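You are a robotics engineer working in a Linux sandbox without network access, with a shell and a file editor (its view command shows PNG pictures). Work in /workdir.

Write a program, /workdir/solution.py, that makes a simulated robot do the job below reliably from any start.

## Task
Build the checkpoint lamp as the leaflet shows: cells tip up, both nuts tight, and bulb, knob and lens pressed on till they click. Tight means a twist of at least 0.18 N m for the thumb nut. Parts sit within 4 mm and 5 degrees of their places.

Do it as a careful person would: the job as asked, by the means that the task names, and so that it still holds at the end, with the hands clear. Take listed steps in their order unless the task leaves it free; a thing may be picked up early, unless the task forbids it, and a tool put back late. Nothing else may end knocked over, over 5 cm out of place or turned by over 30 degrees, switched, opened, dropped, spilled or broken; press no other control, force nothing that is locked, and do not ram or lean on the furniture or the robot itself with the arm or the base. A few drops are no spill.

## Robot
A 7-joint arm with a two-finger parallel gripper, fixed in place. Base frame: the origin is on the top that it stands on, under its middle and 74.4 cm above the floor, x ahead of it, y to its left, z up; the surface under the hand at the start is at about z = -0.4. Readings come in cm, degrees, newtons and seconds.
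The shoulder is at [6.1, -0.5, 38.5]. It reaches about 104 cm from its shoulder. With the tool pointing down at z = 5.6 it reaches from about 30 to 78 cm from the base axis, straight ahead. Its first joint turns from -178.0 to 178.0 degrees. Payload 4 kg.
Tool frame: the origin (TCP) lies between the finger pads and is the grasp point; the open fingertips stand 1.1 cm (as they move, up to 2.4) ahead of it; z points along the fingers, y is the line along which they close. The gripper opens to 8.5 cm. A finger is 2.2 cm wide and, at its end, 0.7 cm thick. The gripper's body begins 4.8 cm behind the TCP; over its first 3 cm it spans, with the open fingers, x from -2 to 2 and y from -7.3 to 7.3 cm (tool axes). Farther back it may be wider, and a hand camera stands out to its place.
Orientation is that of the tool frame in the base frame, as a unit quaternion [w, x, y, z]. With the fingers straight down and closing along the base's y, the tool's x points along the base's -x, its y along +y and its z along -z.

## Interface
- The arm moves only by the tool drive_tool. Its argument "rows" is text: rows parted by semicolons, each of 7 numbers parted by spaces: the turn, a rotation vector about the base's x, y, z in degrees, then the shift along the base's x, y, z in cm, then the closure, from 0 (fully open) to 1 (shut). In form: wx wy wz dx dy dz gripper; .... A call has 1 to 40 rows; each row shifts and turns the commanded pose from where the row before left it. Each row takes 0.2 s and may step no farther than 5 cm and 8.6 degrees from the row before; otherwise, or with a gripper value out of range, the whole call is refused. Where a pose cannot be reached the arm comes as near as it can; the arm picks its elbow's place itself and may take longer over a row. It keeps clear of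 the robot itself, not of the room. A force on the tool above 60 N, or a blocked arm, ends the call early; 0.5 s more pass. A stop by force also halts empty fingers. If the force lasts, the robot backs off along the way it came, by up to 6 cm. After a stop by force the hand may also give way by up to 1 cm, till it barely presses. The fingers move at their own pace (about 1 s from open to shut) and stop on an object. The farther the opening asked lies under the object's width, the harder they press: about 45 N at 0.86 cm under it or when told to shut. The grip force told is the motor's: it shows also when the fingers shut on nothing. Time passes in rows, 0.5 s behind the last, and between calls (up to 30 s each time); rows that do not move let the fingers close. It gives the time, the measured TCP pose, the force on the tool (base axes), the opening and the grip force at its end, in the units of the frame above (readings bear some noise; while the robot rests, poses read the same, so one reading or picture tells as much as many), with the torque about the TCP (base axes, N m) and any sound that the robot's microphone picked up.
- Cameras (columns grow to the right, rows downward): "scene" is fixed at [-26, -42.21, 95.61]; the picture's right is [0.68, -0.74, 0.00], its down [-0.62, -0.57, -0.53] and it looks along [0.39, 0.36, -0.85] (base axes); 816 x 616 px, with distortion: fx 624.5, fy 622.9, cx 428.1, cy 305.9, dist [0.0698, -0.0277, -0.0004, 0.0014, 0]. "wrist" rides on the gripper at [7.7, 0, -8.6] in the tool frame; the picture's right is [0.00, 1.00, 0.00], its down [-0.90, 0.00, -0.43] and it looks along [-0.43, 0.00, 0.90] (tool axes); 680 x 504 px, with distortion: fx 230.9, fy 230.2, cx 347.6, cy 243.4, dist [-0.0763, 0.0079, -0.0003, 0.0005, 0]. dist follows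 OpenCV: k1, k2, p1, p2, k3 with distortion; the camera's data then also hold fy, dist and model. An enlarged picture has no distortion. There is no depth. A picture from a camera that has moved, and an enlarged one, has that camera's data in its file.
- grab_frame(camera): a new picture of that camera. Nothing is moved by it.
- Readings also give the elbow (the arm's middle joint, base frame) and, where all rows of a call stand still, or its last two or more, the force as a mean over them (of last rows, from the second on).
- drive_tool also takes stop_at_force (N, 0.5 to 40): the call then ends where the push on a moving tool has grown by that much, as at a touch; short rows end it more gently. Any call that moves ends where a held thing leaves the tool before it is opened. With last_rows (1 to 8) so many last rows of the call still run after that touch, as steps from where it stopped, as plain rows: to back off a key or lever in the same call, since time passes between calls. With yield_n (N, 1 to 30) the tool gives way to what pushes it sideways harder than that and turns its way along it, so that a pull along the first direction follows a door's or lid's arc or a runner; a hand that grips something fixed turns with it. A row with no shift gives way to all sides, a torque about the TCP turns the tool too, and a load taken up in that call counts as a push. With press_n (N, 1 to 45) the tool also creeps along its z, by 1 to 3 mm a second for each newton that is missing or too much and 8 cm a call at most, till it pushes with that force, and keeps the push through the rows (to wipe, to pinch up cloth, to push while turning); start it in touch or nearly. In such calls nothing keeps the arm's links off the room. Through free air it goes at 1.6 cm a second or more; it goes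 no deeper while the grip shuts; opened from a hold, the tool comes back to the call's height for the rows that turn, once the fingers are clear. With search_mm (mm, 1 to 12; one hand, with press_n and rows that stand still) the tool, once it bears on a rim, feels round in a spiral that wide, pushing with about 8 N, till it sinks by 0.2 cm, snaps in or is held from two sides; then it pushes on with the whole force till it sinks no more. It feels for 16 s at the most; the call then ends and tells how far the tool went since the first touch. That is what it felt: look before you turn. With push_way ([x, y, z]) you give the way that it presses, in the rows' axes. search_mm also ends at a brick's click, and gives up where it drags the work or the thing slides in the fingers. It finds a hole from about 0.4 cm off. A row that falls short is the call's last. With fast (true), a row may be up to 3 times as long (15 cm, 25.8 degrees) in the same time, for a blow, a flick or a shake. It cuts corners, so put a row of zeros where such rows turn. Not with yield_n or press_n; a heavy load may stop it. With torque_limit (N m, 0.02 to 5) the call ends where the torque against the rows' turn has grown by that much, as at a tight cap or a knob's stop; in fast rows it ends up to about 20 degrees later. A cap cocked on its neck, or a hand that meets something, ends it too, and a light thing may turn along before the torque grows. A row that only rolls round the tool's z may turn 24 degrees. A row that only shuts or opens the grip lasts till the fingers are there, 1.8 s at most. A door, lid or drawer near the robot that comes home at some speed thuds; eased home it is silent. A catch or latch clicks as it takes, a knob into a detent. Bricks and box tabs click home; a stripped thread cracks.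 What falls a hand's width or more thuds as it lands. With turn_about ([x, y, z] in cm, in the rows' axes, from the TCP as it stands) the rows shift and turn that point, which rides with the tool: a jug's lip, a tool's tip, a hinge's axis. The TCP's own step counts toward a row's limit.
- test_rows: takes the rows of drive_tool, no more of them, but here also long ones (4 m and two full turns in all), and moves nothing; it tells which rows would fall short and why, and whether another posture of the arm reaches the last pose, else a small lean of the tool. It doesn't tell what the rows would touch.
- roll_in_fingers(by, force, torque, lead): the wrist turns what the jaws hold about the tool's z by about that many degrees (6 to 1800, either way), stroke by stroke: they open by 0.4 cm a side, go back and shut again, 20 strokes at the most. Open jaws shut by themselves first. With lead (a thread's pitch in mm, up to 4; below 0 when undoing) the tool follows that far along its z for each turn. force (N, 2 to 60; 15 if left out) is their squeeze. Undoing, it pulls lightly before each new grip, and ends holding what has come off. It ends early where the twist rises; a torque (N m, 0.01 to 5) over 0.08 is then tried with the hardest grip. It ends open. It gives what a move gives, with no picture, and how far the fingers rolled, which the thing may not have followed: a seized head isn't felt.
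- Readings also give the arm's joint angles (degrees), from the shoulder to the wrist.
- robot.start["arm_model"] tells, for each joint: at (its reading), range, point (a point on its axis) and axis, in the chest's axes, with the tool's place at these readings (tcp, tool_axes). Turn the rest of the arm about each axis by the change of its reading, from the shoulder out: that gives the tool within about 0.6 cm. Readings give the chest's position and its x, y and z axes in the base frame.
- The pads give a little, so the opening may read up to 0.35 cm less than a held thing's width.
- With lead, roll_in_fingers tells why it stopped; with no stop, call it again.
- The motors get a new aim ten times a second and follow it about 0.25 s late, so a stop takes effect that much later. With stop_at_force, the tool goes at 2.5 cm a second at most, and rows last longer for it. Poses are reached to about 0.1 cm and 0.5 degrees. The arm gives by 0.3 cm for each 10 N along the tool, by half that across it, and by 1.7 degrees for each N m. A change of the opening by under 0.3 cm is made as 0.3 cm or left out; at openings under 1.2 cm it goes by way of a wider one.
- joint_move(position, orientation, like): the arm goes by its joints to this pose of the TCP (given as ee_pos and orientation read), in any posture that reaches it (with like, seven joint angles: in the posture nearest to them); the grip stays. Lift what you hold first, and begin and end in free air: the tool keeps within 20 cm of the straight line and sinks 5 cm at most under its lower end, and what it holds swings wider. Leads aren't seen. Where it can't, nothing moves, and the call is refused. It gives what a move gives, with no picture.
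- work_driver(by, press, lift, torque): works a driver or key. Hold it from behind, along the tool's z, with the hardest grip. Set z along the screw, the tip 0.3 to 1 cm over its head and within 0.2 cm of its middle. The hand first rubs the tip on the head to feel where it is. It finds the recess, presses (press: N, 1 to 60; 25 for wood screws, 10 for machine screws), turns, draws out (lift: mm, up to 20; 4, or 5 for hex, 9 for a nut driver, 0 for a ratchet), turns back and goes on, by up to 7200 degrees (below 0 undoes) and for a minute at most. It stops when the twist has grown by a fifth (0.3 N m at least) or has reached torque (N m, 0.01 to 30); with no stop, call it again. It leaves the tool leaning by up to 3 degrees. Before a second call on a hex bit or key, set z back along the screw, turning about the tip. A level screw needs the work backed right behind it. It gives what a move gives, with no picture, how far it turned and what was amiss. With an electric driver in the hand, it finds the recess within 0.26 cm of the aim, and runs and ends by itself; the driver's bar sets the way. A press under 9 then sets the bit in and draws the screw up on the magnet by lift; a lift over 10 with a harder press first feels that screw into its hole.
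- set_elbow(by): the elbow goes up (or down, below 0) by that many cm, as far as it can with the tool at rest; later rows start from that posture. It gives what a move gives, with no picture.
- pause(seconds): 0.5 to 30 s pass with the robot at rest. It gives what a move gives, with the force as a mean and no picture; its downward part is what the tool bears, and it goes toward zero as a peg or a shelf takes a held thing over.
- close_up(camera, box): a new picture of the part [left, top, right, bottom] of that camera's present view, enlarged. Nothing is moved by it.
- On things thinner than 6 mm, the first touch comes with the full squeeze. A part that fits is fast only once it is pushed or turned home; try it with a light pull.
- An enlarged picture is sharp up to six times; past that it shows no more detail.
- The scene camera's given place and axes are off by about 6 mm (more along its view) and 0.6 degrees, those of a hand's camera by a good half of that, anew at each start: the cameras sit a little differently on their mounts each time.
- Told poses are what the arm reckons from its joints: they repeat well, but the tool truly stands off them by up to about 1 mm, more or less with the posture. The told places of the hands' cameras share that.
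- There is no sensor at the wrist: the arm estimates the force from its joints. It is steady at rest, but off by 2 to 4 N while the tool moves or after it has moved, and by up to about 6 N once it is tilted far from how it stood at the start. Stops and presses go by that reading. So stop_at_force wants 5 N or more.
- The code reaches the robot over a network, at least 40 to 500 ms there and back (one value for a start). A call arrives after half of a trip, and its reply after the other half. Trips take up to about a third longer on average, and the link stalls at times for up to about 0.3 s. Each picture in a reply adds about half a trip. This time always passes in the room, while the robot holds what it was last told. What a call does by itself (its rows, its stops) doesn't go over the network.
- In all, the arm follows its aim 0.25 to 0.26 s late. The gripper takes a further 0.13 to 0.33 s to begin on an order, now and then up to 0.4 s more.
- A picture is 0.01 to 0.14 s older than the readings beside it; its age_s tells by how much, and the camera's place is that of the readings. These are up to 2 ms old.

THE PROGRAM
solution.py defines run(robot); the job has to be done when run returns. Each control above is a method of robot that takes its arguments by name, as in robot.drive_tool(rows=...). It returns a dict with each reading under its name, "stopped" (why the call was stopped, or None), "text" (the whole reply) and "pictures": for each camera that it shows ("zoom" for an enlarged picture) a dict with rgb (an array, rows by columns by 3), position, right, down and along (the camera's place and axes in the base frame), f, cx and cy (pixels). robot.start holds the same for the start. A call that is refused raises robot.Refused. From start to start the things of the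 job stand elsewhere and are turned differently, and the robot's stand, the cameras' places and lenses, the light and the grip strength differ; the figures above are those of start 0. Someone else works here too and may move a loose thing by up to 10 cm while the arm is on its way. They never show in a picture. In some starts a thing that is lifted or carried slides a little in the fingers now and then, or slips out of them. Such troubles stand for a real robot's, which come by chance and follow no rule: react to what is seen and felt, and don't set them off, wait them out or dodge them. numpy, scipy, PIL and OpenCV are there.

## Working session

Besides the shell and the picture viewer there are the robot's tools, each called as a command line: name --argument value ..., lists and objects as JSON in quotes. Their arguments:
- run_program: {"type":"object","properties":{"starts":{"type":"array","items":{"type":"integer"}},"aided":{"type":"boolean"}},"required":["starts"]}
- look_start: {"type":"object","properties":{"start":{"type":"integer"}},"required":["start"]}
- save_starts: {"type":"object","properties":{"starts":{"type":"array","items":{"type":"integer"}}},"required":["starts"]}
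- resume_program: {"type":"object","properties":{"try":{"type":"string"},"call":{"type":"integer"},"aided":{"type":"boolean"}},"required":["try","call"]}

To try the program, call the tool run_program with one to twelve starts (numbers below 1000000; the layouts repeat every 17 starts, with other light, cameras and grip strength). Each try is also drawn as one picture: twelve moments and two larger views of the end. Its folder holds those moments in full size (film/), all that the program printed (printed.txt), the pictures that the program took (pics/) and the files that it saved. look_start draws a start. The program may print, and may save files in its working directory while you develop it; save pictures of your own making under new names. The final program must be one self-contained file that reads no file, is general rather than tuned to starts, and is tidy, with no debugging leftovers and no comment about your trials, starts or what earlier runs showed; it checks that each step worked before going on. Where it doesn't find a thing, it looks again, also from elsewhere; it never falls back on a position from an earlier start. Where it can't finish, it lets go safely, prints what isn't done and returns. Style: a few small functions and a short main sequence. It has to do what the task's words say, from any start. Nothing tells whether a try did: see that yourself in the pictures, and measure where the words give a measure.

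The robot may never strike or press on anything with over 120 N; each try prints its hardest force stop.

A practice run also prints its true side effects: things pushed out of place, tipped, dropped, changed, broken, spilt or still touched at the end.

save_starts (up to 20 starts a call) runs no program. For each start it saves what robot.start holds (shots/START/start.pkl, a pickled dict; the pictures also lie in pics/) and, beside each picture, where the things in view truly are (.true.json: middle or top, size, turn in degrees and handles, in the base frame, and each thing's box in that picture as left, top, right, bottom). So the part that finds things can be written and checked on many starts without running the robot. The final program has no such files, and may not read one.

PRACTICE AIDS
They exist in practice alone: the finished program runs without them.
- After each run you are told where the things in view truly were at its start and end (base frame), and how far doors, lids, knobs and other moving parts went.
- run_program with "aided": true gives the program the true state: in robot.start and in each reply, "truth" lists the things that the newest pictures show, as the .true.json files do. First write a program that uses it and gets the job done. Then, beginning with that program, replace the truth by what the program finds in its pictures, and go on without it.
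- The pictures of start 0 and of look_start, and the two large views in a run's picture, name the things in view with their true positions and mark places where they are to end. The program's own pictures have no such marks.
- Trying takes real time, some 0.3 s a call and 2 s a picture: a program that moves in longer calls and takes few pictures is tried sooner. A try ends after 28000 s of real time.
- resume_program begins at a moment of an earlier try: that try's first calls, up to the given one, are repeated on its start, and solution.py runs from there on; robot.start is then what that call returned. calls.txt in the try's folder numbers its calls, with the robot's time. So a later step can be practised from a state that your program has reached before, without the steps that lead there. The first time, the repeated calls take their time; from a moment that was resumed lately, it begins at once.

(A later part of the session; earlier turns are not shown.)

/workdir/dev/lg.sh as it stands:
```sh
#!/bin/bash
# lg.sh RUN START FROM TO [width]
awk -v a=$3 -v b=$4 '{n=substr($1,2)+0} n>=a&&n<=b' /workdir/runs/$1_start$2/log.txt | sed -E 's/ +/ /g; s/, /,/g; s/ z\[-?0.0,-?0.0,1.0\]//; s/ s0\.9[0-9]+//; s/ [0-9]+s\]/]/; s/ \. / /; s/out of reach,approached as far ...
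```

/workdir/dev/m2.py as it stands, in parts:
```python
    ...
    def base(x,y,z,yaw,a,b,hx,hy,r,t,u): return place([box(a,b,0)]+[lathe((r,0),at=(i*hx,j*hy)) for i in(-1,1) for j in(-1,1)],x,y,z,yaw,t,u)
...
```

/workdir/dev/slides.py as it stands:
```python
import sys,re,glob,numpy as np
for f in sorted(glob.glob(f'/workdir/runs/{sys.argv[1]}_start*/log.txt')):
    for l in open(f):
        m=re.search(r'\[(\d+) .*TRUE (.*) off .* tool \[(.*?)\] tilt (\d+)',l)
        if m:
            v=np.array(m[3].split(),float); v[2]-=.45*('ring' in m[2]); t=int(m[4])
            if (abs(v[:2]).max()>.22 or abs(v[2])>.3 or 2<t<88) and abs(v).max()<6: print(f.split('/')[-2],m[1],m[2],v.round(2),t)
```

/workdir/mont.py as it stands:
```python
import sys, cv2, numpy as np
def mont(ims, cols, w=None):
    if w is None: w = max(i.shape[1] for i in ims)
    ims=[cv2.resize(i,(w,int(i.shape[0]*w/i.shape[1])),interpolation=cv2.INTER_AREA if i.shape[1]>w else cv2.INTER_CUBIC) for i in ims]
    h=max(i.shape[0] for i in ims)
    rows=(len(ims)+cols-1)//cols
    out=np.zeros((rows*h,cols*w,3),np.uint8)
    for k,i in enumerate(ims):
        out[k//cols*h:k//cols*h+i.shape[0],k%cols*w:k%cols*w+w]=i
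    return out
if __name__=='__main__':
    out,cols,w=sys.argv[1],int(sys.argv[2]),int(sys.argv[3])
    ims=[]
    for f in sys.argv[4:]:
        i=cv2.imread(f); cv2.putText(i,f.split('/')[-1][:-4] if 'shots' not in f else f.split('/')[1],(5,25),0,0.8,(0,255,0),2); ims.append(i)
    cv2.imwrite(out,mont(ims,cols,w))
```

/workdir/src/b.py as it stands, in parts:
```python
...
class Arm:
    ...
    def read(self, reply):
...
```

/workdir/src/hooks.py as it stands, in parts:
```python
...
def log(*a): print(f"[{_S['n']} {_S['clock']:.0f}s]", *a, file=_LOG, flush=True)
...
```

```bash
cd /workdir && python3 mont.py m.png 3 520 runs/017_start3/fit0{218_cover,223_base,234_cover}.jpg runs/017_start7/fit0{214_cover,220_base,221_cover}.jpg; dev/lg.sh 017 7 214 229 210 | grep -v -E "in_hand ->"; for s in 1 3 4 5 7 9 10 11 12; do sed -n '/==== install cover/,/install cover ->/p' runs/017_start$s/log.txt | grep -B2 -A2 "insert ->" | sed -E 's/ +/ /g; s/ Tz.*\] / /' | cut -c1-110 | tail -5 | tr '\n' '|'; echo; done
```

```text
[214] TRUE lamp cover off [ 0.01 0.04 -0.04] tool [0.03 0.02 0.04] tilt 0 yaw 76.0 0,1.0] yaw75.6 sc0.56>
[214] fit <cover [0.01 0.01 6.09] z[0.002,-0.003,-1.0] yaw19.7 sc0.65> d [ 0. 0.07 -0.21 0.02 0. 0.12] 
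[215] drive 16 [35.95,18.47,19.38] F [-0.2,0.5,-4.4] Tz 0.01 w 2.93 q [41,25,13,122,-10,34,6] 
[216] drive 12 [28.87,7.44,21.34] F [-0.2,-0.1,-3.2] Tz -0.06 w 2.93 q [51,13,39,140,-16,31,-52] 
[217] set_e by=30 [28.9,7.46,21.28] F [0.1,0.0,-3.3] Tz 0.0 w 2.93 q [50,13,38,140,-16,30,-52] OOR: row 1
[218] drive 2 [27.6,6.04,21.62] F [-0.2,-0.3,-3.4] Tz -0.05 w 2.93 q [53,11,43,142,-15,31,-64] 
[219] set_e by=30 [27.61,6.04,21.62] F [-0.2,-0.3,-3.5] Tz -0.06 w 2.93 q [53,11,43,142,-15,31,-64] OOR: row 1
[220] TRUE lamp cover off [ 0.01 0.06 -0.08] tool [-0.06 -0.03 0.08] tilt 1 yaw -83.0 ,1.0] yaw-86.6 sc0.56>
[220] fit <base [31.69 -3.53 -0.7 ] yaw92.9 sc0.78> d [ 0. 0. -0.21 -0.03 0. 0. ] 
[220] measure base score 0.49
[220] sight_lamp -> 
[221] TRUE lamp cover off [ 0.01 0.06 -0.08] tool [-0.06 -0.03 0.08] tilt 1 yaw -83.0 ,1.0] yaw-86.6 sc0.56>
[221] fit <cover [-0.06 0.01 6.09] z[0.002,-0.003,-1.0] yaw16.8 sc0.69> d [ 0. 0.07 -3.07 -0.05 0. 0.12] 
[222] drive 9 [31.72,-3.64,17.76] F [-0.1,-0.5,-2.5] Tz 0.02 w 2.93 q [20,22,36,140,-31,25,-25] 
[223] set_e by=30 [31.7,-3.6,17.77] F [-0.4,0.0,-1.5] Tz 0.02 w 2.93 q [9,20,22,139,-20,22,-37] OOR: row 1
[224] drive 8 stop_a=6 [31.71,-3.56,16.36] F [0.0,0.0,-2.5] Tz 0.2 w 2.93 q [6,23,19,140,-23,19,-35] 
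[225] drive 3 stop_a=6 [31.66,-3.45,15.84] F [-0.2,0.4,-3.0] Tz -0.05 w 2.93 q [7,24,18,140,-23,18,-35] 
[226] drive 3 stop_a=6 [31.69,-3.54,15.44] F [-0.6,-0.1,-2.7] Tz 0.07 w 2.93 q [5,25,16,141,-25,16,-33] 
[227] drive 30 stop_a=6 [31.72,-3.54,12.29] F [0.4,-0.1,-2.8] Tz -0.1 w 2.93 q [-2,31,7,142,-29,8,-30] STOP 18: TOUCH
[228] drive 14 stop_a=6 [31.73,-3.53,12.3] F [0.8,0.0,-3.6] Tz -0.15 w 2.93 q [-2,31,8,142,-29,8,-30] STOP 3: TOUCH
[228] insert -> [31.68 -3.52 10.11][-0.1,-0.2,-59.4]
[229] drive 14 [35.96,7.2,19.26] F [0.1,0.4,-3.0] Tz -0.03 w 2.93 q [18,21,6,129,-4,29,-8] 
[209 328s] . drive 29 stop_a=6 [35.73, 0.79, 10.3] F [0.6, 0.5, 1.4] stopped in row 27: TOUCH|[210 329s] . drive 4 stop_a=6 [35.75, 0.79, 10.3] F [-0.5, -0.2, -0.2] stopped in row 3: TOUCH|[210 329s] insert -> [35.69 0.75 10.18][-4.8, 1.2, 74.6]|[211 330s] . drive 1 [35.74, 0.79, 10.3] F [-0.6, 1.0, -1.2] |[212 333s] . drive 7 [35.9, 1.95, 22.82] F [-1.0, -0.7, -0.7] |
[283 492s] . drive 30 stop_a=6 [35.84, 35.32, 10.4] F [-0.2, 1.8, 1.5] stopped in row 29: TOUCH|[284 494s] . drive 4 stop_a=6 [35.85, 35.31, 10.39] F [-0.7, 1.1, -1.9] stopped in row 3: TOUCH|[284 494s] insert -> [35.82 35.28 10.26][-10.2, 23.0, 23.4]|[285 495s] . drive 1 [35.85, 35.31, 10.4] F [-1.1, 0.9, 0.7] |[286 497s] . drive 7 [36.06, 36.18, 22.98] F [-0.3, 2.8, -0.5] |
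[213 370s] . drive 30 stop_a=6 [28.46, -16.44, 10.32] F [0.6, -0.2, 0.3] stopped in row 29: TOUCH|[214 371s] . drive 4 stop_a=6 [28.51, -16.41, 10.36] F [-0.7, 0.3, -0.4] stopped in row 2: TOUCH|[214 371s] insert -> [ 28.4 -16.45 10.22][0.0, -0.3, 22.3]|[215 373s] . drive 1 [28.38, -16.44, 10.33] F [-0.7, -0.8, 1.6] |[216 375s] . drive 7 [29.6, -16.68, 22.94] F [-0.7, 0.1, 0.1] |
[206 353s] . drive 6 stop_a=6 [35.2, 4.39, 9.93] F [0.5, -1.6, -1.9] stopped in row 5: TOUCH|[207 354s] . drive 4 stop_a=6 [35.22, 4.41, 9.92] F [-0.8, -0.5, -3.1] stopped in row 3: TOUCH|[207 354s] insert -> [35.24 4.37 9.92][0.3, -0.4, -25.4]|[208 356s] . drive 1 [35.2, 4.39, 9.92] F [0.3, -1.2, 1.0] |[209 358s] . drive 7 [36.35, 3.96, 22.63] F [0.9, 0.0, -1.2] |
[265 403s] . drive 30 stop_a=6 [31.62, -3.53, 10.22] F [-0.5, -0.1, -1.9] stopped in row 28: TOUCH|[266 404s] . drive 4 stop_a=6 [31.65, -3.53, 10.2] F [-1.1, -1.1, 1.1] stopped in row 3: TOUCH|[266 404s] insert -> [31.64 -3.49 10.09][-0.2, -0.5, -59.3]|[267 406s] . drive 1 [31.65, -3.53, 10.2] F [-0.2, -0.9, 0.7] |[268 408s] . drive 7 [32.12, -4.62, 22.82] F [0.8, 0.6, 0.3] |
[229 383s] . drive 30 stop_a=6 [31.32, 5.0, 10.14] F [1.0, -2.8, 0.2] stops so far: 1, the hardest at 64 N / s|[230 384s] . drive 4 stop_a=6 [31.27, 5.06, 10.11] F [-1.5, 0.6, -2.1] stops so far: 1, the hardest at 64 N / |[230 384s] insert -> [31.3 5.04 10.05][0.1, -0.1, 16.9]|[231 385s] . drive 1 [31.34, 5.01, 10.12] F [0.0, 0.0, -2.4] stops so far: 1, the hardest at 64 N|[232 388s] . drive 7 [32.37, 5.66, 22.75] F [-0.3, 0.7, -0.3] stops so far: 1, the hardest at 64 N|
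[199 369s] . drive 30 stop_a=6 [29.81, 27.24, 10.81] F [-0.2, -1.0, -2.3] stopped in row 29: TOUCH|[200 371s] . drive 4 stop_a=6 [29.75, 27.27, 10.78] F [-0.8, 0.2, -1.8] stopped in row 3: TOUCH|[200 371s] insert -> [29.79 27.25 10.65][0.2, -0.2, 32.6]|[201 372s] . drive 1 [29.8, 27.27, 10.75] F [-0.4, -0.2, 0.1] |[202 375s] . drive 7 [30.02, 28.45, 23.41] F [0.1, -0.7, 1.2] |
[273 458s] . drive 30 stop_a=6 [34.41, 10.24, 10.69] F [0.1, -0.6, -1.2] stopped in row 29: TOUCH|[274 460s] . drive 4 stop_a=6 [34.39, 10.2, 10.68] F [0.9, -0.4, -1.9] stopped in row 3: TOUCH|[274 460s] insert -> [34.34 10.14 10.62][5.0, 0.7, -78.0]|[275 461s] . drive 1 [34.4, 10.22, 10.68] F [3.0, 1.0, 0.0] |[276 464s] . drive 7 [34.89, 9.06, 23.35] F [0.8, 0.3, -1.1] |
[222 316s] . drive 29 stop_a=6 [32.52, -14.64, 10.76] F [0.8, 1.5, -0.9] stopped in row 28: TOUCH|[223 317s] . drive 4 stop_a=6 [32.41, -14.76, 10.68] F [-1.8, -3.1, 6.1] stopped in row 3: TOUCH|[223 317s] insert -> [ 32.41 -14.65 10.7 ][0.1, -0.1, -7.4]|[224 318s] . drive 1 [32.44, -14.66, 10.68] F [0.3, -0.1, -0.6] |[225 321s] . drive 7 [33.37, -15.34, 23.37] F [1.2, 0.5, -1.6] |
```

View /workdir/m.png

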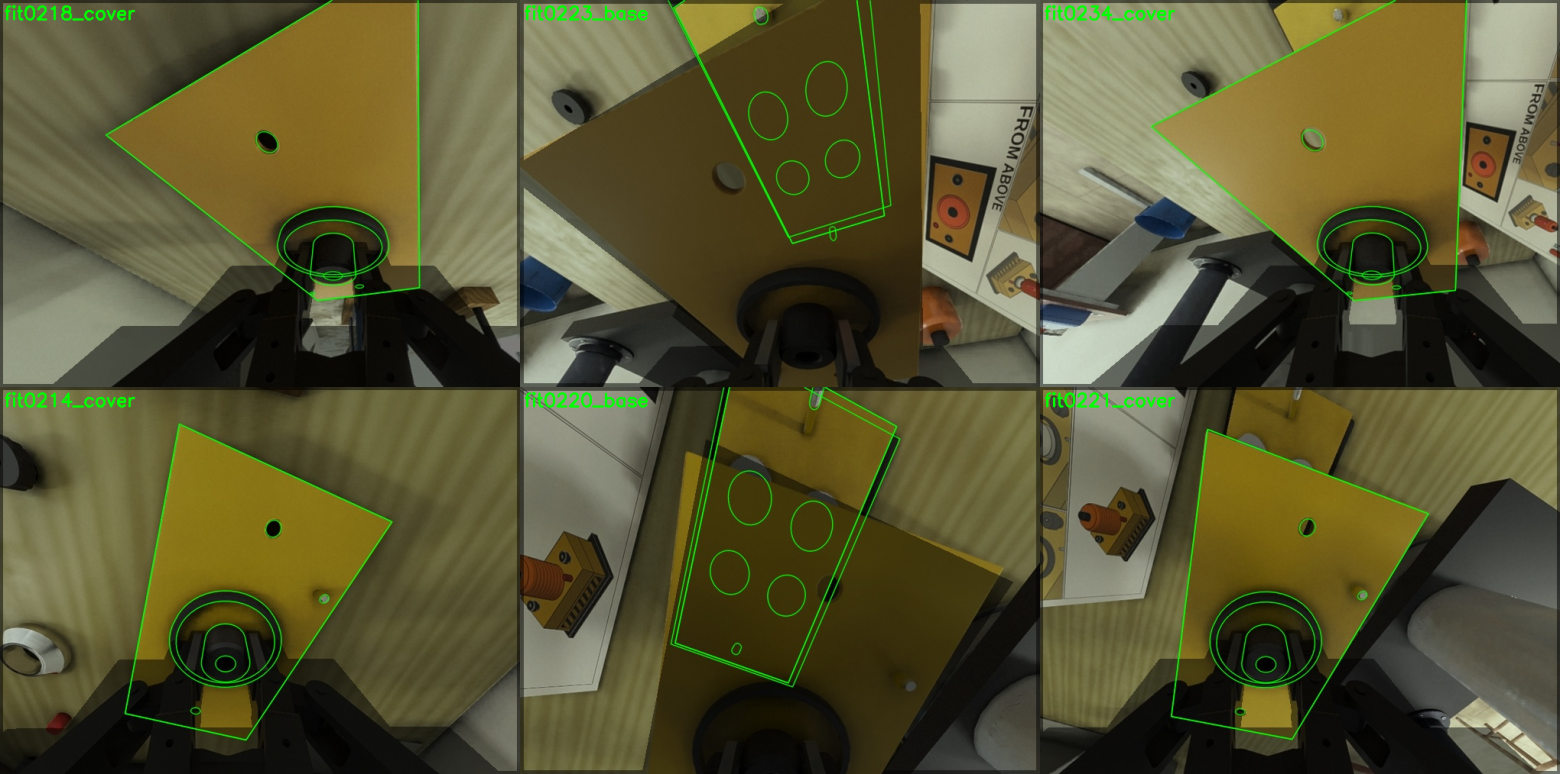

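```bash
cd /workdir && dev/lg.sh 017 1 362 378 210 | grep -v -E "in_hand ->|TRUE|measure"; dev/lg.sh 017 3 308 322 210 | grep -v -E "in_hand ->|TRUE|measure"; for s in 1 3 4 5 7 9 10 11 12; do grep -E "stud_offset|fit <stud" runs/017_start$s/log.txt | sed -E 's/ +/ /g; s/.*(sc[0-9.]+).*/\1/; s/stud_offset ->//' | tr '\n' ' '; echo; done
```

```text
[362] drive 7 [30.53,2.16,24.36] F [-0.7,-0.4,0.3] Tz -0.01 w 2.48 q [-7,8,-13,135,3,38,-22] 
[363] fit <cover [35.77 0.85 4.39] yaw-103.8 sc0.69> d [ 0. 0. -0. -0. -0.03 0. ] 
[363] sight_lamp -> 
[364] fit <thumb nut [-0.3 -0. 2.89] z[0.03,0.003,-1.0] yaw100.0 sc0.72> d [-0. -1.71 -0. -0.26 0. 0.21] 
[365] drive 8 [28.08,-4.83,17.57] F [0.0,-1.5,-1.2] Tz -0.1 w 2.48 q [-19,18,-7,144,7,18,-9] 
[366] fit <stud [33.92 -6.5 7.48] yaw-103.8 sc0.76> d [ 0. 0. 0. -0.08 -0.13 0. ] 
[366] stud_offset -> [-0.08 -0.13 0. ]
[367] drive 5 [34.0,-6.55,13.8] F [-0.7,-0.9,-0.1] Tz -0.01 w 2.48 q [-16,30,-4,136,9,15,-10] 
[368] drive 4 stop_a=6 [33.96,-6.58,13.05] F [-0.8,-0.8,-0.2] Tz -0.07 w 2.48 q [-17,31,-4,136,9,13,-10] 
[369] drive 3 stop_a=6 [33.94,-6.46,12.5] F [-0.3,-1.2,-2.6] Tz 0.0 w 2.48 q [-16,32,-4,136,9,12,-10] 
[370] drive 2 stop_a=6 [33.99,-6.46,12.13] F [-0.4,1.1,-1.2] Tz 0.09 w 2.48 q [-15,33,-3,136,9,12,-10] 
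[371] drive 13 stop_a=6 [34.01,-6.46,11.84] F [0.9,0.3,-1.4] Tz -0.05 w 2.48 q [-15,33,-2,136,9,11,-10] STOP 4: TOUCH
[372] drive 12 stop_a=6 [34.01,-6.46,11.84] F [-0.2,-0.4,-1.8] Tz -0.01 w 2.48 q [-15,33,-2,136,9,11,-10] STOP 3: TOUCH
[372] insert -> [33.96 -6.5 10.16][-0.2,0.0,-0.7]
[373] roll_ by=1800 torque=0.3 [33.93,-6.5,11.96] F [-0.1,-0.9,-0.6] Tz -0.03 w 3.73 q [24,43,53,138,-71,35,-158] fingers rolled: 950.0 / strokes: 6
[374] drive 1 [33.93,-6.5,11.96] F [-0.1,-0.9,-0.6] Tz -0.03 w 3.73 q [24,43,53,138,-71,35,-158] 
[375] roll_ by=1800 torque=0.3 [33.94,-6.43,11.62] F [-0.9,-1.1,0.0] Tz -0.04 w 0.0 q [-5,34,11,137,-30,11,-22] fingers rolled: 180.0 / strokes: 2 / stopped: the grip shut on nothing
[376] drive 1 [33.94,-6.43,11.62] F [-1.0,-1.1,0.0] Tz -0.04 w 0.8 q [-5,34,11,137,-30,11,-22] 
[377] drive 10 [27.41,-4.93,29.99] F [-0.3,-0.7,-1.1] Tz -0.09 w 0.8 q [6,-5,19,133,2,51,-2] 
[308] fit <cover [35.79 35.05 4.41] yaw-86.8 sc0.79> d [ 0. -0. -0.03 -0.01 -0.03 0. ] 
[308] sight_lamp -> 
[309] fit <thumb nut [-0.14 0. 2.82] z[-0.004,-0.002,-1.0] yaw70.5 sc0.40> d [-0. -0.12 0. -0.11 0. 0.09] 
[310] drive 6 [31.67,37.94,17.77] F [0.7,0.7,0.8] Tz 0.09 w 2.6 q [52,37,-5,102,5,42,-7] 
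[311] fit <stud [35.35 42.7 7.62] yaw-86.8 sc0.46> d [ 0. 0. 0. -0.02 -0.06 0. ] 
[311] stud_offset -> [-0.02 -0.06 0. ]
[312] drive 5 [35.35,42.64,14.24] F [0.7,1.1,1.5] Tz 0.07 w 2.6 q [52,46,-5,90,5,44,-6] 
[313] drive 5 stop_a=6 [35.35,42.79,13.25] F [1.4,0.6,2.9] Tz 0.01 w 2.6 q [52,47,-5,90,5,43,-6] 
[314] drive 3 stop_a=6 [35.44,42.73,12.75] F [1.2,2.2,2.0] Tz 0.04 w 2.6 q [52,48,-5,90,5,43,-6] 
[315] drive 3 stop_a=6 [35.37,42.72,12.41] F [-0.1,1.6,2.4] Tz 0.06 w 2.6 q [52,48,-5,91,5,42,-6] 
[316] drive 14 stop_a=6 [35.39,42.75,12.03] F [0.7,-0.7,2.7] Tz 0.12 w 2.6 q [52,48,-5,91,5,42,-6] STOP 5: TOUCH
[317] drive 12 stop_a=6 [35.38,42.74,12.02] F [1.0,-0.9,2.0] Tz 0.14 w 2.6 q [52,48,-5,90,6,42,-6] STOP 3: TOUCH
[317] insert -> [35.37 42.74 10.34][0.1,0.3,-1.9]
[318] roll_ by=1800 torque=0.3 [35.31,42.82,12.35] F [-0.7,1.3,2.0] Tz 0.05 w 0.0 q [60,48,7,91,-7,42,-46] fingers rolled: 213.0 / strokes: 3 / stopped: the grip shut on nothing
[319] drive 1 [35.31,42.82,12.34] F [-0.7,1.3,2.1] Tz 0.06 w 0.8 q [60,48,7,91,-7,42,-46] 
[320] drive 12 [30.75,36.11,29.95] F [-0.5,2.0,1.6] Tz -0.02 w 0.8 q [49,18,-8,108,3,43,-3] 
sc0.35 [297 480s]  [-0.04 -0.04 0. ] sc0.76 [366 786s]  [-0.08 -0.13 0. ] 
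sc0.46 [311 533s]  [-0.02 -0.06 0. ] sc0.34 [346 625s]  [-0.04 -0.06 0. ] 
sc0.84 [248 425s]  [-0.04 -0.03 0. ] sc0.79 [317 690s]  [-0.1 0.05 0. ] 
sc0.82 [258 442s]  [ 0.02 -0.15 0. ] sc0.63 [299 675s]  [ 0.11 -0.15 0. ] 
sc0.77 [318 486s]  [ 0.01 -0.02 0. ] sc0.76 [362 730s]  [-0.12 0.04 0. ] 
sc0.76 [258 422s]  [-0.05 0.02 0. ] 
sc0.76 [254 467s]  [-0.08 0.02 0. ] sc0.82 [293 752s]  [-0.15 0.02 0. ] 
sc0.77 [304 505s]  [-0.06 -0.13 0. ] sc0.80 [349 765s]  [-0.07 -0.08 0. ] 
sc0.84 [280 396s]  [ 0.06 -0.13 0. ] sc0.80 [344 710s]  [-0.09 -0.13 0. ] 
```

```bash
cd /workdir && for s in 1 3 4 5 7 9 10 11 12; do echo "== $s"; python3 - $s <<'E'
import re,sys
L=open(f'/workdir/runs/017_start{sys.argv[1]}/log.txt').read().split('\n'); 
for k,l in enumerate(L):
    if 'insert ->' in l and 'roll_' in L[k+1]:
        g=[float(x) for x in re.search(r'-> \[(.*?)\]',l)[1].split()]; out=[]
        for m in L[k-1:k+20]:
            if m==l: continue
            p=re.search(r'\[([-\d.]+), ([-\d.]+), ([-\d.]+)\] F',m)
            if p and ('roll_' in m or m==L[k-1]): out.append('(%s)'%' '.join('%.2f'%(float(a)-b) for a,b in zip(p.groups(),g))+' '+' '.join(re.findall(r'(?:rolled|strokes|stopped): (\d+|the \w+)',m)))
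            if 'stopped: ' in m: break
        print(l.split()[0],' | '.join(out))
E
done; python3 mont.py m.png 4 390 runs/017_start3/fit0{311,346}_stud.jpg runs/017_start1/fit0{297,366}_stud.jpg
```

```text
== 1
[303 (-0.04 -0.07 0.65)  | (-0.25 -0.08 0.34) 950 6 | (-0.09 -0.06 0.24) 720 5 | (-0.11 -0.11 0.28) 180 4 the twist
[372 (0.05 0.04 1.68)  | (-0.03 0.00 1.80) 950 6 | (-0.02 0.07 1.46) 180 2 the grip
== 3
[317 (0.01 0.00 1.68)  | (-0.06 0.08 2.01) 213 3 the grip
[352 (-0.03 0.02 2.30)  | (-0.14 -0.18 2.27) 920 6 | (0.04 -0.14 2.19) 720 5 | (-0.26 -0.03 2.18) 720 5 | (-0.22 0.09 2.19) 720 5 | (-0.14 -0.02 2.22) 720 5 | (-0.17 -0.01 2.27) 720 5 | (-0.15 0.05 2.36) 720 5 | (-0.03 0.09 2.43) 720 5
== 4
[254 (-0.01 0.03 0.66)  | (-0.17 0.07 0.38) 990 6 | (0.26 0.16 0.31) 730 5 | (0.28 0.10 0.29) 91 3 the twist
[323 (-0.04 -0.02 0.65)  | (-0.05 0.11 0.42) 950 6 | (-0.18 0.01 0.40) 720 5 | (-0.24 0.10 0.38) 125 3 the twist
== 5
[264 (0.00 -0.01 0.65)  | (0.07 -0.06 0.47) 950 6 | (-0.06 -0.12 0.27) 720 5 | (-0.01 -0.05 0.23) 296 4 the twist
[305 (0.03 -0.04 0.66)  | (0.06 -0.01 0.63) 950 6 | (0.04 0.03 0.55) 720 5 | (-0.02 -0.03 0.48) 295 4 the twist
== 7
[324 (0.05 -0.01 0.75)  | (0.68 0.24 0.65) 960 6 | (1.02 0.47 0.52) 720 5 | (0.87 0.36 0.50) 476 5 the twist
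[368 (0.04 -0.05 0.74)  | (0.05 -0.07 0.40) 960 6 | (-0.01 -0.01 0.16) 720 5 | (0.06 -0.04 0.07) 476 5 the twist
== 9
[264 (0.03 0.03 0.70)  | (-0.03 0.00 0.46) 950 6 | (-0.05 0.10 0.44) 720 5 | (-0.10 0.03 0.33) 431 5 the twist
== 10
[260 (0.06 0.02 1.65)  | (-0.07 0.01 1.35) 940 6 | (0.02 0.02 1.16) 720 5 | (-0.01 -0.01 0.95) 720 5 | (-0.04 0.03 0.89) 224 4 the twist
[300 (-0.02 0.05 0.82)  | (-0.04 -0.04 0.61) 940 6 | (-0.02 -0.02 0.45) 720 5 | (-0.05 -0.01 0.35) 720 5 | (-0.05 -0.03 0.32) 8 2 the twist
== 11
[311 (0.00 0.02 0.79)  | (-0.02 0.02 0.56) 950 6 | (-0.08 0.01 0.37) 720 5 | (-0.06 0.01 0.25) 630 6 the twist
[355 (0.05 0.00 0.77)  | (0.03 0.01 0.51) 950 6 | (0.08 -0.05 0.41) 720 5 | (0.03 -0.02 0.29) 630 6 the twist
== 12
[286 (0.05 -0.02 0.89)  | (0.06 -0.06 0.58) 950 6 | (0.03 0.01 0.38) 720 5 | (0.04 -0.04 0.31) 720 5 | (0.05 0.01 0.18) 244 4 the twist
[350 (-0.06 -0.01 0.89)  | (-0.13 -0.05 0.73) 940 6 | (-0.07 -0.03 0.55) 720 5 | (-0.07 0.04 0.41) 720 5 | (-0.09 -0.02 0.34) 245 4 the twist
```

View /workdir/m.png

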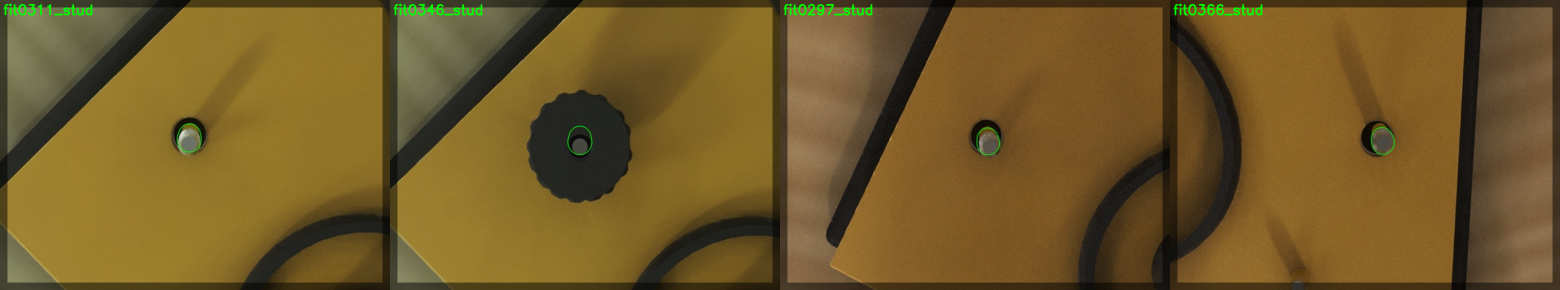

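```bash
cd /workdir
dev/lg.sh 017 6 10 41 170 | grep -E "fit"; echo; grep -n "force" runs/017_start9/log.txt | head -1 | cut -c1-500; grep -B12 -m1 "64 N" runs/017_start9/log.txt | sed -E 's/ +/ /g' | cut -c1-200; echo; sed -n '/==== install thumb/,$p' runs/017_start9/log.txt | grep -E "cheapest|locate" | sed -n 4,15p | cut -c1-150
```

```text
[12] fit <base [34.9 32.32 -2.62] yaw107.1 sc0.59> d [ 0. 0. -2.95 -0.15 0.77 -2.12] 
[12] fit <base [ 57.98 -14.37 1.12] yaw11.4 sc0.17> d [ 0. 0. 1.4 -0.57 -0.42 1.62] 
[12] fit <base [45.41 63.51 -1.08] yaw8.2 sc0.19> d [ 0. 0. -1.83 -0.13 0.46 -0.58] 
[12] fit <base [ 20.41 -17.6 -0.75] yaw0.1 sc0.26> d [ 0. 0. 0.09 -0.14 -0.65 -0.25] 
[16] fit <base [35.01 31.78 -0.97] yaw107.2 sc0.51> d [ 0. 0. 0.13 0.11 -0.54 1.65] 
[41] fit <base [35.17 31.26 -0.8 ] yaw107.0 sc0.58> d [ 0. 0. -0.2 0.16 -0.51 0.17] mount [ 0.14 0.03 0.13 0.42 0.27 -0.21]

43:[49 88s]    . drive 6 [31.49, 4.61, 4.46] F [4.3, -15.3, -4.9] Tz -0.15 w 5.01 q [10, 49, -3, 142, -18, -11, 39] stops so far: 1, the hardest at 64 N / stopped in row 4: the force on the tool passed its limit at 64 N (the readings are from after the stop); the commanded pose is now the measured one
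[39 67s] cheapest -> <plan 0.0 [11.0, 26.0, 5.0, -0.0, -0.0, 19.0] [10.0, 27.0, 5.0, -0.0, -0.0, 24.0]>
[40 71s] . drive 12 [30.41, 2.74, 23.48] F [-1.2, 0.3, -1.8] Tz 0.14 w 8.52 q [13, 9, 8, 136, -2, 36, 80] 
[41 73s] . drive 8 [27.67, 2.69, 21.51] F [0.3, 0.4, -0.1] Tz 0.04 w 8.52 q [24, 9, 19, 143, -6, 29, 30] 
[42 73s] fit <base [31.18 4.69 -0.59] z[0.0, 0.0, 1.0] yaw75.7 s0.969 sc0.86> d [ 0. 0. 0.04 0. -0.01 0. ] 
[42 73s] measure base score 0.68
[42 73s] sight_lamp -> 
[43 75s] . drive 1 [27.69, 2.7, 21.48] F [0.0, 0.6, -0.2] Tz 0.04 w 6.92 q [24, 9, 19, 143, -6, 29, 30] 
[44 77s] . drive 6 [31.15, 4.66, 12.68] F [-2.2, 1.4, -0.6] Tz 0.13 w 6.92 q [15, 30, 6, 142, -19, 8, 38] 
[45 80s] . drive 6 stop_a=10 [31.22, 4.73, 7.57] F [-1.8, 0.8, 0.2] Tz 0.18 w 6.92 q [8, 42, -2, 142, -19, -4, 39] 
[46 82s] . drive 6 stop_a=6 [31.24, 4.7, 6.52] F [-1.4, 0.1, -0.1] Tz -0.07 w 6.92 q [8, 44, -3, 142, -19, -7, 38] 
[47 84s] . drive 10 stop_a=6 [31.04, 4.65, 4.5] F [-1.2, 0.8, 0.0] Tz -0.08 w 6.92 q [6, 49, -5, 142, -18, -12, 38] 
[48 86s] . drive 1 [30.99, 4.55, 4.63] F [-12.1, -21.7, 23.2] Tz 0.36 w 4.97 q [7, 49, -4, 142, -18, -11, 38] 
[49 88s] . drive 6 [31.49, 4.61, 4.46] F [4.3, -15.3, -4.9] Tz -0.15 w 5.01 q [10, 49, -3, 142, -18, -11, 39] stops so far: 1, the hardest at 64 N / stopped in row 4: the force on the tool passed its 

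[280 638s] locate thumb nut -> <thumb nut [42.78  5.77 -0.59] z[0.0, 0.0, 1.0] yaw0.0 s0.969 sc0.69>
[280 638s] cheapest -> <plan 102.5 [9.0, 37.0, 2.0, 0.0, -0.0, 151.0] [-6.0, 24.0, 10.0, -0.0, -0.0, 5.0]>
[280 638s] cheapest -> <plan 1.7 [9.0, 37.0, 2.0, -5.0, -14.0, -19.0] [30.0, 45.0, 2.0, -0.0, -15.0, 0.0]>
[311 690s] locate thumb nut -> <thumb nut [45.08 22.62 -0.59] z[0.0, 0.0, 1.0] yaw0.0 s0.969 sc0.70>
[311 690s] cheapest -> <plan 100.7 [30.0, 45.0, 2.0, -0.0, 0.0, -0.0] [-6.0, 24.0, 10.0, -0.0, -0.0, 5.0]>
[311 690s] cheapest -> <plan 0.0 [30.0, 45.0, 2.0, -0.0, 0.0, -0.0] [30.0, 45.0, 2.0, -0.0, 0.0, 0.0]>
[334 726s] locate thumb nut -> <thumb nut [45.06 22.6  -0.59] z[0.0, 0.0, 1.0] yaw0.0 s0.969 sc0.72>
[334 726s] cheapest -> <plan 100.7 [30.0, 45.0, 2.0, -0.0, 0.0, -0.0] [-6.0, 24.0, 10.0, -0.0, -0.0, 5.0]>
[334 726s] cheapest -> <plan 0.0 [30.0, 45.0, 2.0, -0.0, 0.0, -0.0] [30.0, 45.0, 2.0, -0.0, 0.0, 0.0]>
[360 764s] locate thumb nut -> <thumb nut [45.01 22.52 -0.59] z[0.0, 0.0, 1.0] yaw0.0 s0.969 sc0.69>
[360 764s] cheapest -> <plan 100.7 [30.0, 45.0, 2.0, -0.0, -0.0, 0.0] [-6.0, 24.0, 10.0, -0.0, -0.0, 5.0]>
[360 764s] cheapest -> <plan 0.0 [30.0, 45.0, 2.0, -0.0, -0.0, 0.0] [30.0, 45.0, 2.0, -0.0, 0.0, 0.0]>
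```

```bash
cd /workdir && sed -n '/==== install bulb/,$p' runs/017_start10/log.txt | grep -v -E "TRUE|measure|in_hand|recheck|fit|stop_a=6" | sed -E 's/ +/ /g' | cut -c1-220 | sed -n 8,32p; echo; grep -B4 "locate FAILED the arm did not\|pick FAILED the arm did not\|lamp FAILED the arm did not" runs/017_start{1,2,7,11}/log.txt | grep -E "drive|set_e|FAILED" | sed -E 's/ +/ /g; s/runs.017_//; s/.log.txt//; s/out of reach, approached as far as the arm can/OOR/; s/F \[.*Tz [-0-9.]+//' | cut -c1-210 | head -36
```

```text
[350 1055s] cheapest -> <plan 6.3 [-7.0, 37.0, 3.0, 36.0, -3.0, -112.0] [46.0, 35.0, 14.0, 39.0, -39.0, 45.0]>
[350 1055s] cheapest -> <plan 4.0 [-5.0, 37.0, 3.0, -0.0, -0.0, 69.0] [-11.0, 42.0, 3.0, -0.0, -0.0, 56.0]>
[351 1061s] . drive 12 [39.88, -1.91, 24.43] F [-1.4, 0.6, 0.3] Tz 0.06 w 8.53 q [2, 19, 26, 124, -35, 46, -7] 
[352 1064s] . drive 12 [45.89, -2.27, 17.69] F [-0.9, 1.5, 0.1] Tz -0.18 w 8.53 q [-11, 42, 27, 114, -60, 64, -39] 
[354 1067s] . drive 1 [45.87, -2.27, 17.69] F [-0.4, 1.9, 1.0] Tz -0.19 w 2.94 q [-11, 42, 27, 114, -60, 64, -39] 
[355 1069s] . drive 6 [42.21, -4.22, 8.56] F [-1.8, 0.4, 1.7] Tz -0.2 w 2.94 q [-18, 54, 24, 118, -69, 58, -21] 
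[356 1071s] . drive 3 stop_a=10 [42.26, -4.26, 6.09] F [-1.0, 1.1, 0.6] Tz -0.02 w 2.94 q [-18, 58, 23, 117, -71, 56, -19] 
[361 1079s] . drive 1 [42.2, -4.23, 3.04] F [-1.5, 0.5, 1.1] Tz -0.3 w 2.08 q [-20, 62, 21, 115, -74, 55, -15] 
[361 1079s] pick -> [42.2 -4.23 3.04][36.4, -3.5, -112.2]
[361 1079s] fetch bulb -> <plan 6.3 [-7.0, 36.0, 3.0, 36.0, -3.0, -112.0] [46.0, 35.0, 14.0, 39.0, -39.0, 45.0]>
[363 1084s] . drive 16 [38.64, 1.0, 17.24] F [-1.3, 2.2, 1.6] Tz -0.35 w 2.08 q [-24, 40, 14, 126, -59, 56, 31] 
[364 1088s] . drive 12 [34.39, 6.08, 17.24] F [-1.2, 1.0, 0.8] Tz -0.21 w 2.08 q [-35, 43, -4, 132, -56, 49, 104] 
[365 1091s] . drive 12 [30.41, 10.22, 17.33] F [-1.1, 2.4, 1.1] Tz -0.36 w 2.08 q [-52, 53, -29, 135, -42, 35, 163] the upper arm leant on something, up to 46 N / hardest press of base, trunk or arm so far: 45 N
[374 1106s] sight_lamp -> 
[376 1110s] insert FAILED the arm was stopped on its way
[377 1114s] . drive 12 [34.22, 10.2, 17.3] F [-0.2, 3.0, 0.5] Tz -0.17 w 2.08 q [-42, 45, -24, 135, -56, 33, 110] the upper arm leant on something, up to 33 N / hardest press of base, trunk or arm so far: 101 N / stops s
[378 1117s] . drive 12 [38.15, 3.8, 17.45] F [1.5, 3.6, 1.2] Tz -0.25 w 2.08 q [-30, 38, -1, 128, -56, 46, 37] hardest press of base, trunk or arm so far: 101 N / stops so far: 9
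[379 1120s] . drive 12 [42.12, -4.27, 17.34] F [-1.6, 3.8, 0.5] Tz -0.38 w 2.08 q [-22, 40, 19, 118, -55, 59, -37] hardest press of base, trunk or arm so far: 101 N / stops so far: 9
[380 1126s] . drive 13 stop_a=10 [42.22, -4.22, 4.53] F [-0.8, 2.3, 0.9] Tz -0.17 w 2.08 q [-26, 58, 12, 116, -69, 48, -19] hardest press of base, trunk or arm so far: 101 N / stops so far: 9
[382 1130s] . drive 1 [42.28, -4.19, 2.94] F [-1.6, 2.1, 0.9] Tz -0.2 w 2.94 q [-26, 61, 11, 115, -70, 48, -18] hardest press of base, trunk or arm so far: 101 N / stops so far: 9
[383 1135s] . drive 16 [38.7, -3.87, 22.0] F [-0.7, 2.0, 1.4] Tz -0.1 w 2.94 q [-13, 22, 16, 126, -38, 44, -9] hardest press of base, trunk or arm so far: 101 N / stops so far: 9
[384 1138s] . drive 12 [34.29, -3.27, 30.0] F [0.6, -0.1, -0.1] Tz -0.14 w 2.94 q [2, 3, 9, 126, -1, 49, 1] hardest press of base, trunk or arm so far: 101 N / stops so far: 9
[387 1141s] . drive 1 [34.31, -3.27, 29.98] F [0.9, -0.4, 0.0] Tz -0.15 w 8.53 q [2, 3, 9, 126, -1, 49, 1] hardest press of base, trunk or arm so far: 101 N / stops so far: 9
[387 1141s] find bulb -> <bulb [43.94 0.43 1.08] z[-0.441, -0.898, 0.0] yaw-116.2 s0.969 sc0.55>
[388 1148s] . drive 8 [29.14, 8.85, 30.02] F [-0.8, 1.0, 1.2] Tz -0.05 w 8.53 q [16, -1, -5, 129, 0, 50, 0] hardest press of base, trunk or arm so far: 101 N / stops so far: 9

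start1-[325 690s] . drive 4 [3.11, 30.43, 44.97]  w 3.25 q [154, -4, 57, 100, 3, 82, -8] OOR: row 4 (row 4: the arm would meet the robot's body; short by 2.3 cm and 0.0 degrees)
start1-[326 691s] . set_e by=30 [3.12, 30.43, 45.07]  w 3.25 q [154, -4, 57, 100, 3, 82, -8] OOR: row 1
start1-[327 695s] . drive 40 stop_a=10 [3.17, 30.88, 37.14]  w 3.25 q [149, 3, 58, 112, -3, 67, 0] OOR: row 9 (row 9: the arm would meet the robot's body; short by 1.0 cm and 0.0 degrees)
start1-[328 696s] . drive 1 stop_a=10 [3.12, 30.9, 36.13]  w 3.25 q [140, 4, 49, 113, -3, 65, 0] 
start1:[328 696s] pick FAILED the arm did not get there
start2-[254 407s] . drive 16 [6.4, 21.92, 44.99]  w 8.52 q [24, -19, -43, 108, -13, 87, 25] 
start2-[255 410s] . set_e by=30 [6.44, 21.9, 44.97]  w 8.52 q [65, -13, -17, 109, -4, 84, 8] OOR: row 1
start2-[256 411s] . drive 3 [3.12, 21.78, 44.99]  w 8.52 q [70, -13, -20, 109, -4, 84, 9] OOR: row 2 (row 2: the arm would meet the robot's body; short by 1.8 cm and 5.0 degrees)
start2-[257 412s] . drive 16 stop_a=10 [3.11, 21.75, 44.87]  w 8.52 q [70, -13, -20, 109, -5, 84, 9] OOR: row 1 (row 1: the arm would meet the robot's body; short by 0.9 cm and 1.0 degrees)
start2:[257 412s] locate FAILED the arm did not get there
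start7-[478 1083s] . drive 12 [11.16, -29.86, 16.33]  w 8.53 q [-114, 31, -6, 144, -90, 25, 155] 
start7-[479 1085s] . drive 4 [11.3, -30.75, 14.03]  w 8.53 q [-101, 40, 17, 145, -97, 44, 175] OOR: row 2 (row 2: joint 4, 7 at its end (1 is at the shoulder); short by 0.5 cm and 1.0 degrees)
start7-[480 1086s] . drive 4 stop_a=10 [11.25, -30.89, 13.86]  w 8.53 q [-93, 42, 29, 145, -95, 53, 175] OOR: row 1 (row 1: joint 4, 7 at its end (1 is at the shoulder); short by 0.6 cm and 2.0 degrees)
start7:[480 1086s] pick FAILED the arm did not get there
start11-[199 331s] . drive 12 [39.36, -38.56, 23.24]  w 8.5 q [-34, 33, 19, 98, -8, 43, 64] 
start11-[200 334s] . drive 9 [40.35, -43.19, 17.7]  w 8.47 q [-42, 44, 7, 88, 7, 44, 103] 
start11-[201 335s] . drive 1 stop_a=10 [40.43, -43.23, 17.65]  w 8.5 q [-42, 43, 6, 89, 7, 43, 103] stopped in row 1: TOUCH
start11-[202 336s] . drive 1 stop_a=10 [40.36, -43.13, 17.7]  w 8.5 q [-42, 44, 6, 88, 8, 44, 103] stopped in row 1: TOUCH
start11:[202 336s] pick FAILED the arm did not get there
start11-[529 1276s] . drive 9 [14.06, 24.64, 26.47]  w 8.5 q [-86, -7, -151, 130, -5, 44, 10] OOR: row 4 (row 4: the arm would meet the robot's body; short by 0.8 cm and 0.0 degrees)
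start11-[530 1277s] . set_e by=30 [14.04, 24.59, 26.47]  w 8.5 q [-86, -7, -151, 130, -5, 44, 10] OOR: row 1
start11-[531 1278s] . drive 13 stop_a=10 [14.04, 24.59, 26.47]  w 8.5 q [-86, -7, -151, 130, -5, 44, 10] OOR: row 1 (row 1: the arm would meet the robot's body; short by 0.9 cm and 0.0 degrees)
start11:[531 1278s] pick FAILED the arm did not get there
start11-[546 1296s] . drive 9 [14.04, 24.63, 26.66]  w 8.5 q [-83, -7, -147, 130, -6, 44, 12] OOR: row 4 (row 4: the arm would meet the robot's body; short by 1.1 cm and 0.0 degrees)
start11-[547 1296s] . set_e by=30 [14.04, 24.64, 26.68]  w 8.5 q [-83, -7, -147, 130, -6, 44, 11] OOR: row 1
start11-[548 1298s] . drive 13 stop_a=10 [14.04, 24.64, 26.68]  w 8.5 q [-83, -7, -147, 130, -6, 44, 11] OOR: row 1 (row 1: the arm would meet the robot's body; short by 0.9 cm and 0.0 degrees)
start11:[548 1298s] pick FAILED the arm did not get there
start11-[563 1315s] . drive 9 [14.1, 24.55, 26.71]  w 8.5 q [-82, -7, -146, 130, -6, 44, 12] OOR: row 4 (row 4: the arm would meet the robot's body; short by 1.1 cm and 0.0 degrees)
start11-[564 1316s] . set_e by=30 [14.09, 24.56, 26.74]  w 8.5 q [-82, -7, -146, 130, -6, 44, 12] OOR: row 1
start11-[565 1317s] . drive 13 stop_a=10 [14.09, 24.56, 26.73]  w 8.5 q [-82, -7, -146, 130, -6, 44, 12] OOR: row 1 (row 1: the arm would meet the robot's body; short by 0.9 cm and 0.0 degrees)
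start11:[565 1317s] pick FAILED the arm did not get there
start11-[580 1335s] . drive 9 [14.1, 24.49, 26.67]  w 8.5 q [-82, -7, -145, 130, -6, 44, 12] OOR: row 4 (row 4: the arm would meet the robot's body; short by 1.1 cm and 1.0 degrees)
start11-[581 1336s] . set_e by=30 [14.1, 24.5, 26.69]  w 8.5 q [-82, -7, -145, 130, -6, 44, 12] OOR: row 1
start11-[582 1337s] . drive 13 stop_a=10 [14.1, 24.5, 26.69]  w 8.5 q [-82, -7, -145, 130, -6, 44, 12] OOR: row 1 (row 1: the arm would meet the robot's body; short by 0.9 cm and 0.0 degrees)
start11:[582 1337s] pick FAILED the arm did not get there
start11-[597 1354s] . drive 9 [14.1, 24.51, 26.66]  w 8.5 q [-83, -7, -146, 130, -6, 44, 12] OOR: row 4 (row 4: the arm would meet the robot's body; short by 1.1 cm and 0.0 degrees)
```

```bash
cd /workdir
python3 - <<'E'
import re,glob,numpy as np
np.set_printoptions(precision=2,suppress=True)
R={}
for f in sorted(glob.glob('/workdir/runs/017_start*/log.txt')):
    L=open(f).read().split('\n'); seq=[]
    for k,l in enumerate(L):
        if 'locate' in l and '->' in l: seq=[]
        if 'recheck' in l:
            m=re.search(r'fit <(.*?) \[.* sc([\d.]+)> d \[(.*?)\]',L[k-2]); sc=float(L[k-1].split()[-1])
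            seq.append((np.hypot(*np.array(m[3].split(),float)[3:5]),float(m[2]),sc))
            if 'FAILED' in l: print(f[14:-8],l[:8],m[1],len(seq),np.array(seq[-1]))
            elif len(seq)==2: R.setdefault(m[1],[]).append(seq[0]+seq[1])
for k,v in R.items():
    v=np.array(v); print(k,len(v),'mean',v.mean(0),'min',v.min(0)[[1,2,4,5]],'max',v.max(0)[[0,3]])
E
python3 mont.py m.png 3 450 runs/017_start6/fit00{15,41}_base.jpg runs/017_start6/pics/000_scene.png
```

```text
017_start1 [413 952 thumb nut 2 [0.42 0.47 0.22]
017_start11 [85 140s cell 2 [0.04 0.06 0.  ]
017_start12 [120 170 cell 2 [0.02 0.08 0.  ]
017_start12 [314 669 thumb nut 2 [0.5  0.5  0.22]
017_start2 [122 205 cell 2 [0.17 0.02 0.  ]
017_start7 [85 124s cell 2 [0.01 0.05 0.  ]
017_start9 [411 844 thumb nut 2 [ 0.09  0.02 -0.  ]
cell 45 mean [0.06 0.64 0.4  0.05 0.68 0.46] min [0.56 0.23 0.6  0.24] max [0.16 0.11]
cover 11 mean [0.05 0.73 0.52 0.05 0.65 0.46] min [0.59 0.38 0.56 0.29] max [0.14 0.09]
thumb nut 40 mean [0.06 0.73 0.58 0.06 0.79 0.62] min [0.52 0.21 0.48 0.23] max [0.14 0.29]
reflector ring 7 mean [0.06 0.88 0.57 0.06 0.86 0.54] min [0.85 0.52 0.81 0.52] max [0.08 0.09]
bulb 13 mean [0.06 0.67 0.38 0.07 0.69 0.38] min [0.63 0.34 0.63 0.3 ] max [0.11 0.16]
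knob 4 mean [0.04 0.73 0.61 0.05 0.78 0.61] min [0.72 0.56 0.72 0.54] max [0.07 0.06]
lens 4 mean [0.16 0.92 0.73 0.06 0.69 0.48] min [0.87 0.7  0.68 0.44] max [0.19 0.09][ WARN:0@0.008] global loadsave.cpp:275 findDecoder imread_('runs/017_start6/fit0015_base.jpg'): can't open/read file: check file path/integrity
Traceback (most recent call last):
  File "/workdir/mont.py", line 16, in <module>
    cv2.imwrite(out,mont(ims,cols,w))
                    ~~~~^^^^^^^^^^^^
  File "/workdir/mont.py", line 4, in mont
    ims=[cv2.resize(i,(w,int(i.shape[0]*w/i.shape[1])),interpolation=cv2.INTER_AREA if i.shape[1]>w else cv2.INTER_CUBIC) for i in ims]
                             ^^^^^^^
AttributeError: 'NoneType' object has no attribute 'shape'
```

View /workdir/m.png

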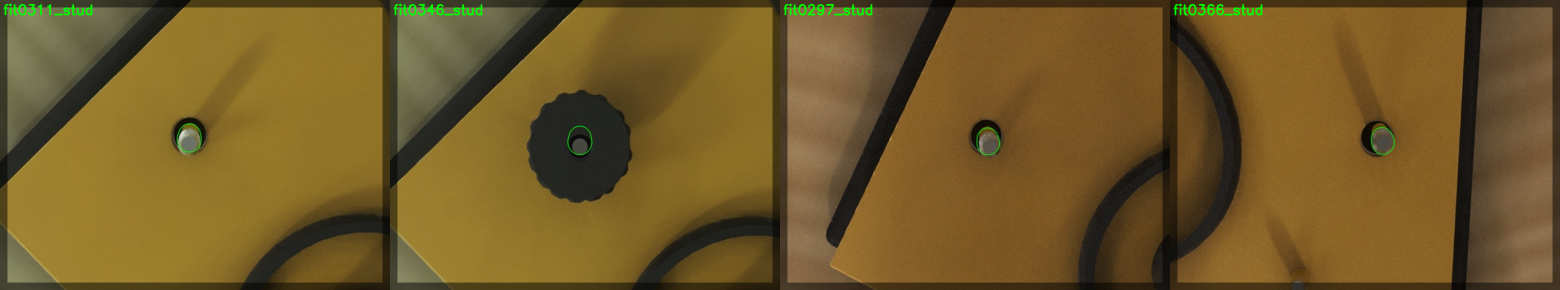

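```bash
cd /workdir && python3 mont.py m.png 4 400 runs/017_start6/fit0041_base.jpg runs/017_start1/fit0413_nut.jpg runs/017_start12/fit0314_nut.jpg  runs/017_start9/fit0411_nut.jpg; dev/lg.sh 017 12 306 320 170 | grep -v drive; dev/lg.sh 017 1 378 400 170 | grep -E "locate|cheap|fit|TOUCH"
```

```text
[307] find thumb nut -> <thumb nut [15.85 25.68 0.03] yaw0.0 sc0.30>
[307] locate thumb nut -> <thumb nut [15.85 25.68 0.03] yaw0.0 sc0.30>
[307] cheapest -> <plan 12.3 [69.0,28.0,3.0,-0.0,0.0,-59.0] [-41.0,34.0,11.0,-0.0,0.0,-5.0]>
[307] cheapest -> <plan 8.7 [69.0,27.0,3.0,-1.0,-5.0,-9.0] [90.0,33.0,3.0,-0.0,-5.0,-0.0]>
[310] fit <thumb nut [16.09 25.77 0.03] yaw0.0 sc0.51> d [0. 0. 0. 0.23 0.09 0. ] 
[310] measure thumb nut score 0.26
[310] recheck -> <thumb nut [16.09 25.77 0.03] yaw0.0 sc0.26>
[314] fit <thumb nut [15.59 25.66 0.03] yaw0.0 sc0.50> d [ 0. 0. 0. -0.49 -0.11 0. ] 
[314] measure thumb nut score 0.22
[314] recheck FAILED it is no longer where it was seen
[314] pick FAILED it is no longer where it was seen
[314] fetch FAILED it is no longer where it was seen
[317] set_e by=30 [14.03,20.56,30.06] F [-0.5,0.3,-2.6] Tz -0.09 w 4.16 q [17,-4,-47,131,-4,52,6] OOR: row 1
[320] find thumb nut -> <thumb nut [ 14.62 -31.82 0.03] yaw0.0 sc0.25>
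[387] locate thumb nut -> <thumb nut [11.96 44.65 -0.16] yaw0.0 sc0.25>
[387] cheapest -> <plan 7.5 [82.0,45.0,3.0,-0.0,-0.0,18.0] [-13.0,29.0,10.0,-0.0,0.0,-1.0]>
[387] cheapest -> <plan 6.3 [82.0,45.0,3.0,3.0,4.0,-32.0] [90.0,54.0,3.0,-0.0,5.0,-0.0]>
[389] fit <thumb nut [12.01 44.54 -0.16] yaw0.0 sc0.61> d [ 0. 0. 0. 0.04 -0.1 0. ] 
[393] fit <thumb nut [11.96 44.38 -0.16] yaw0.0 sc0.59> d [ 0. 0. 0. -0.04 -0.17 0. ] 
[395] drive 6 stop_a=6 [12.08,44.57,3.67] F [-0.6,0.4,-1.0] Tz -0.04 w 3.2 q [73,54,-14,105,29,24,-8] STOP 5: TOUCH
[396] drive 5 stop_a=6 [12.07,44.56,3.67] F [-1.0,-0.9,-2.4] Tz 0.01 w 3.2 q [73,54,-14,106,29,24,-8] STOP 3: TOUCH
```

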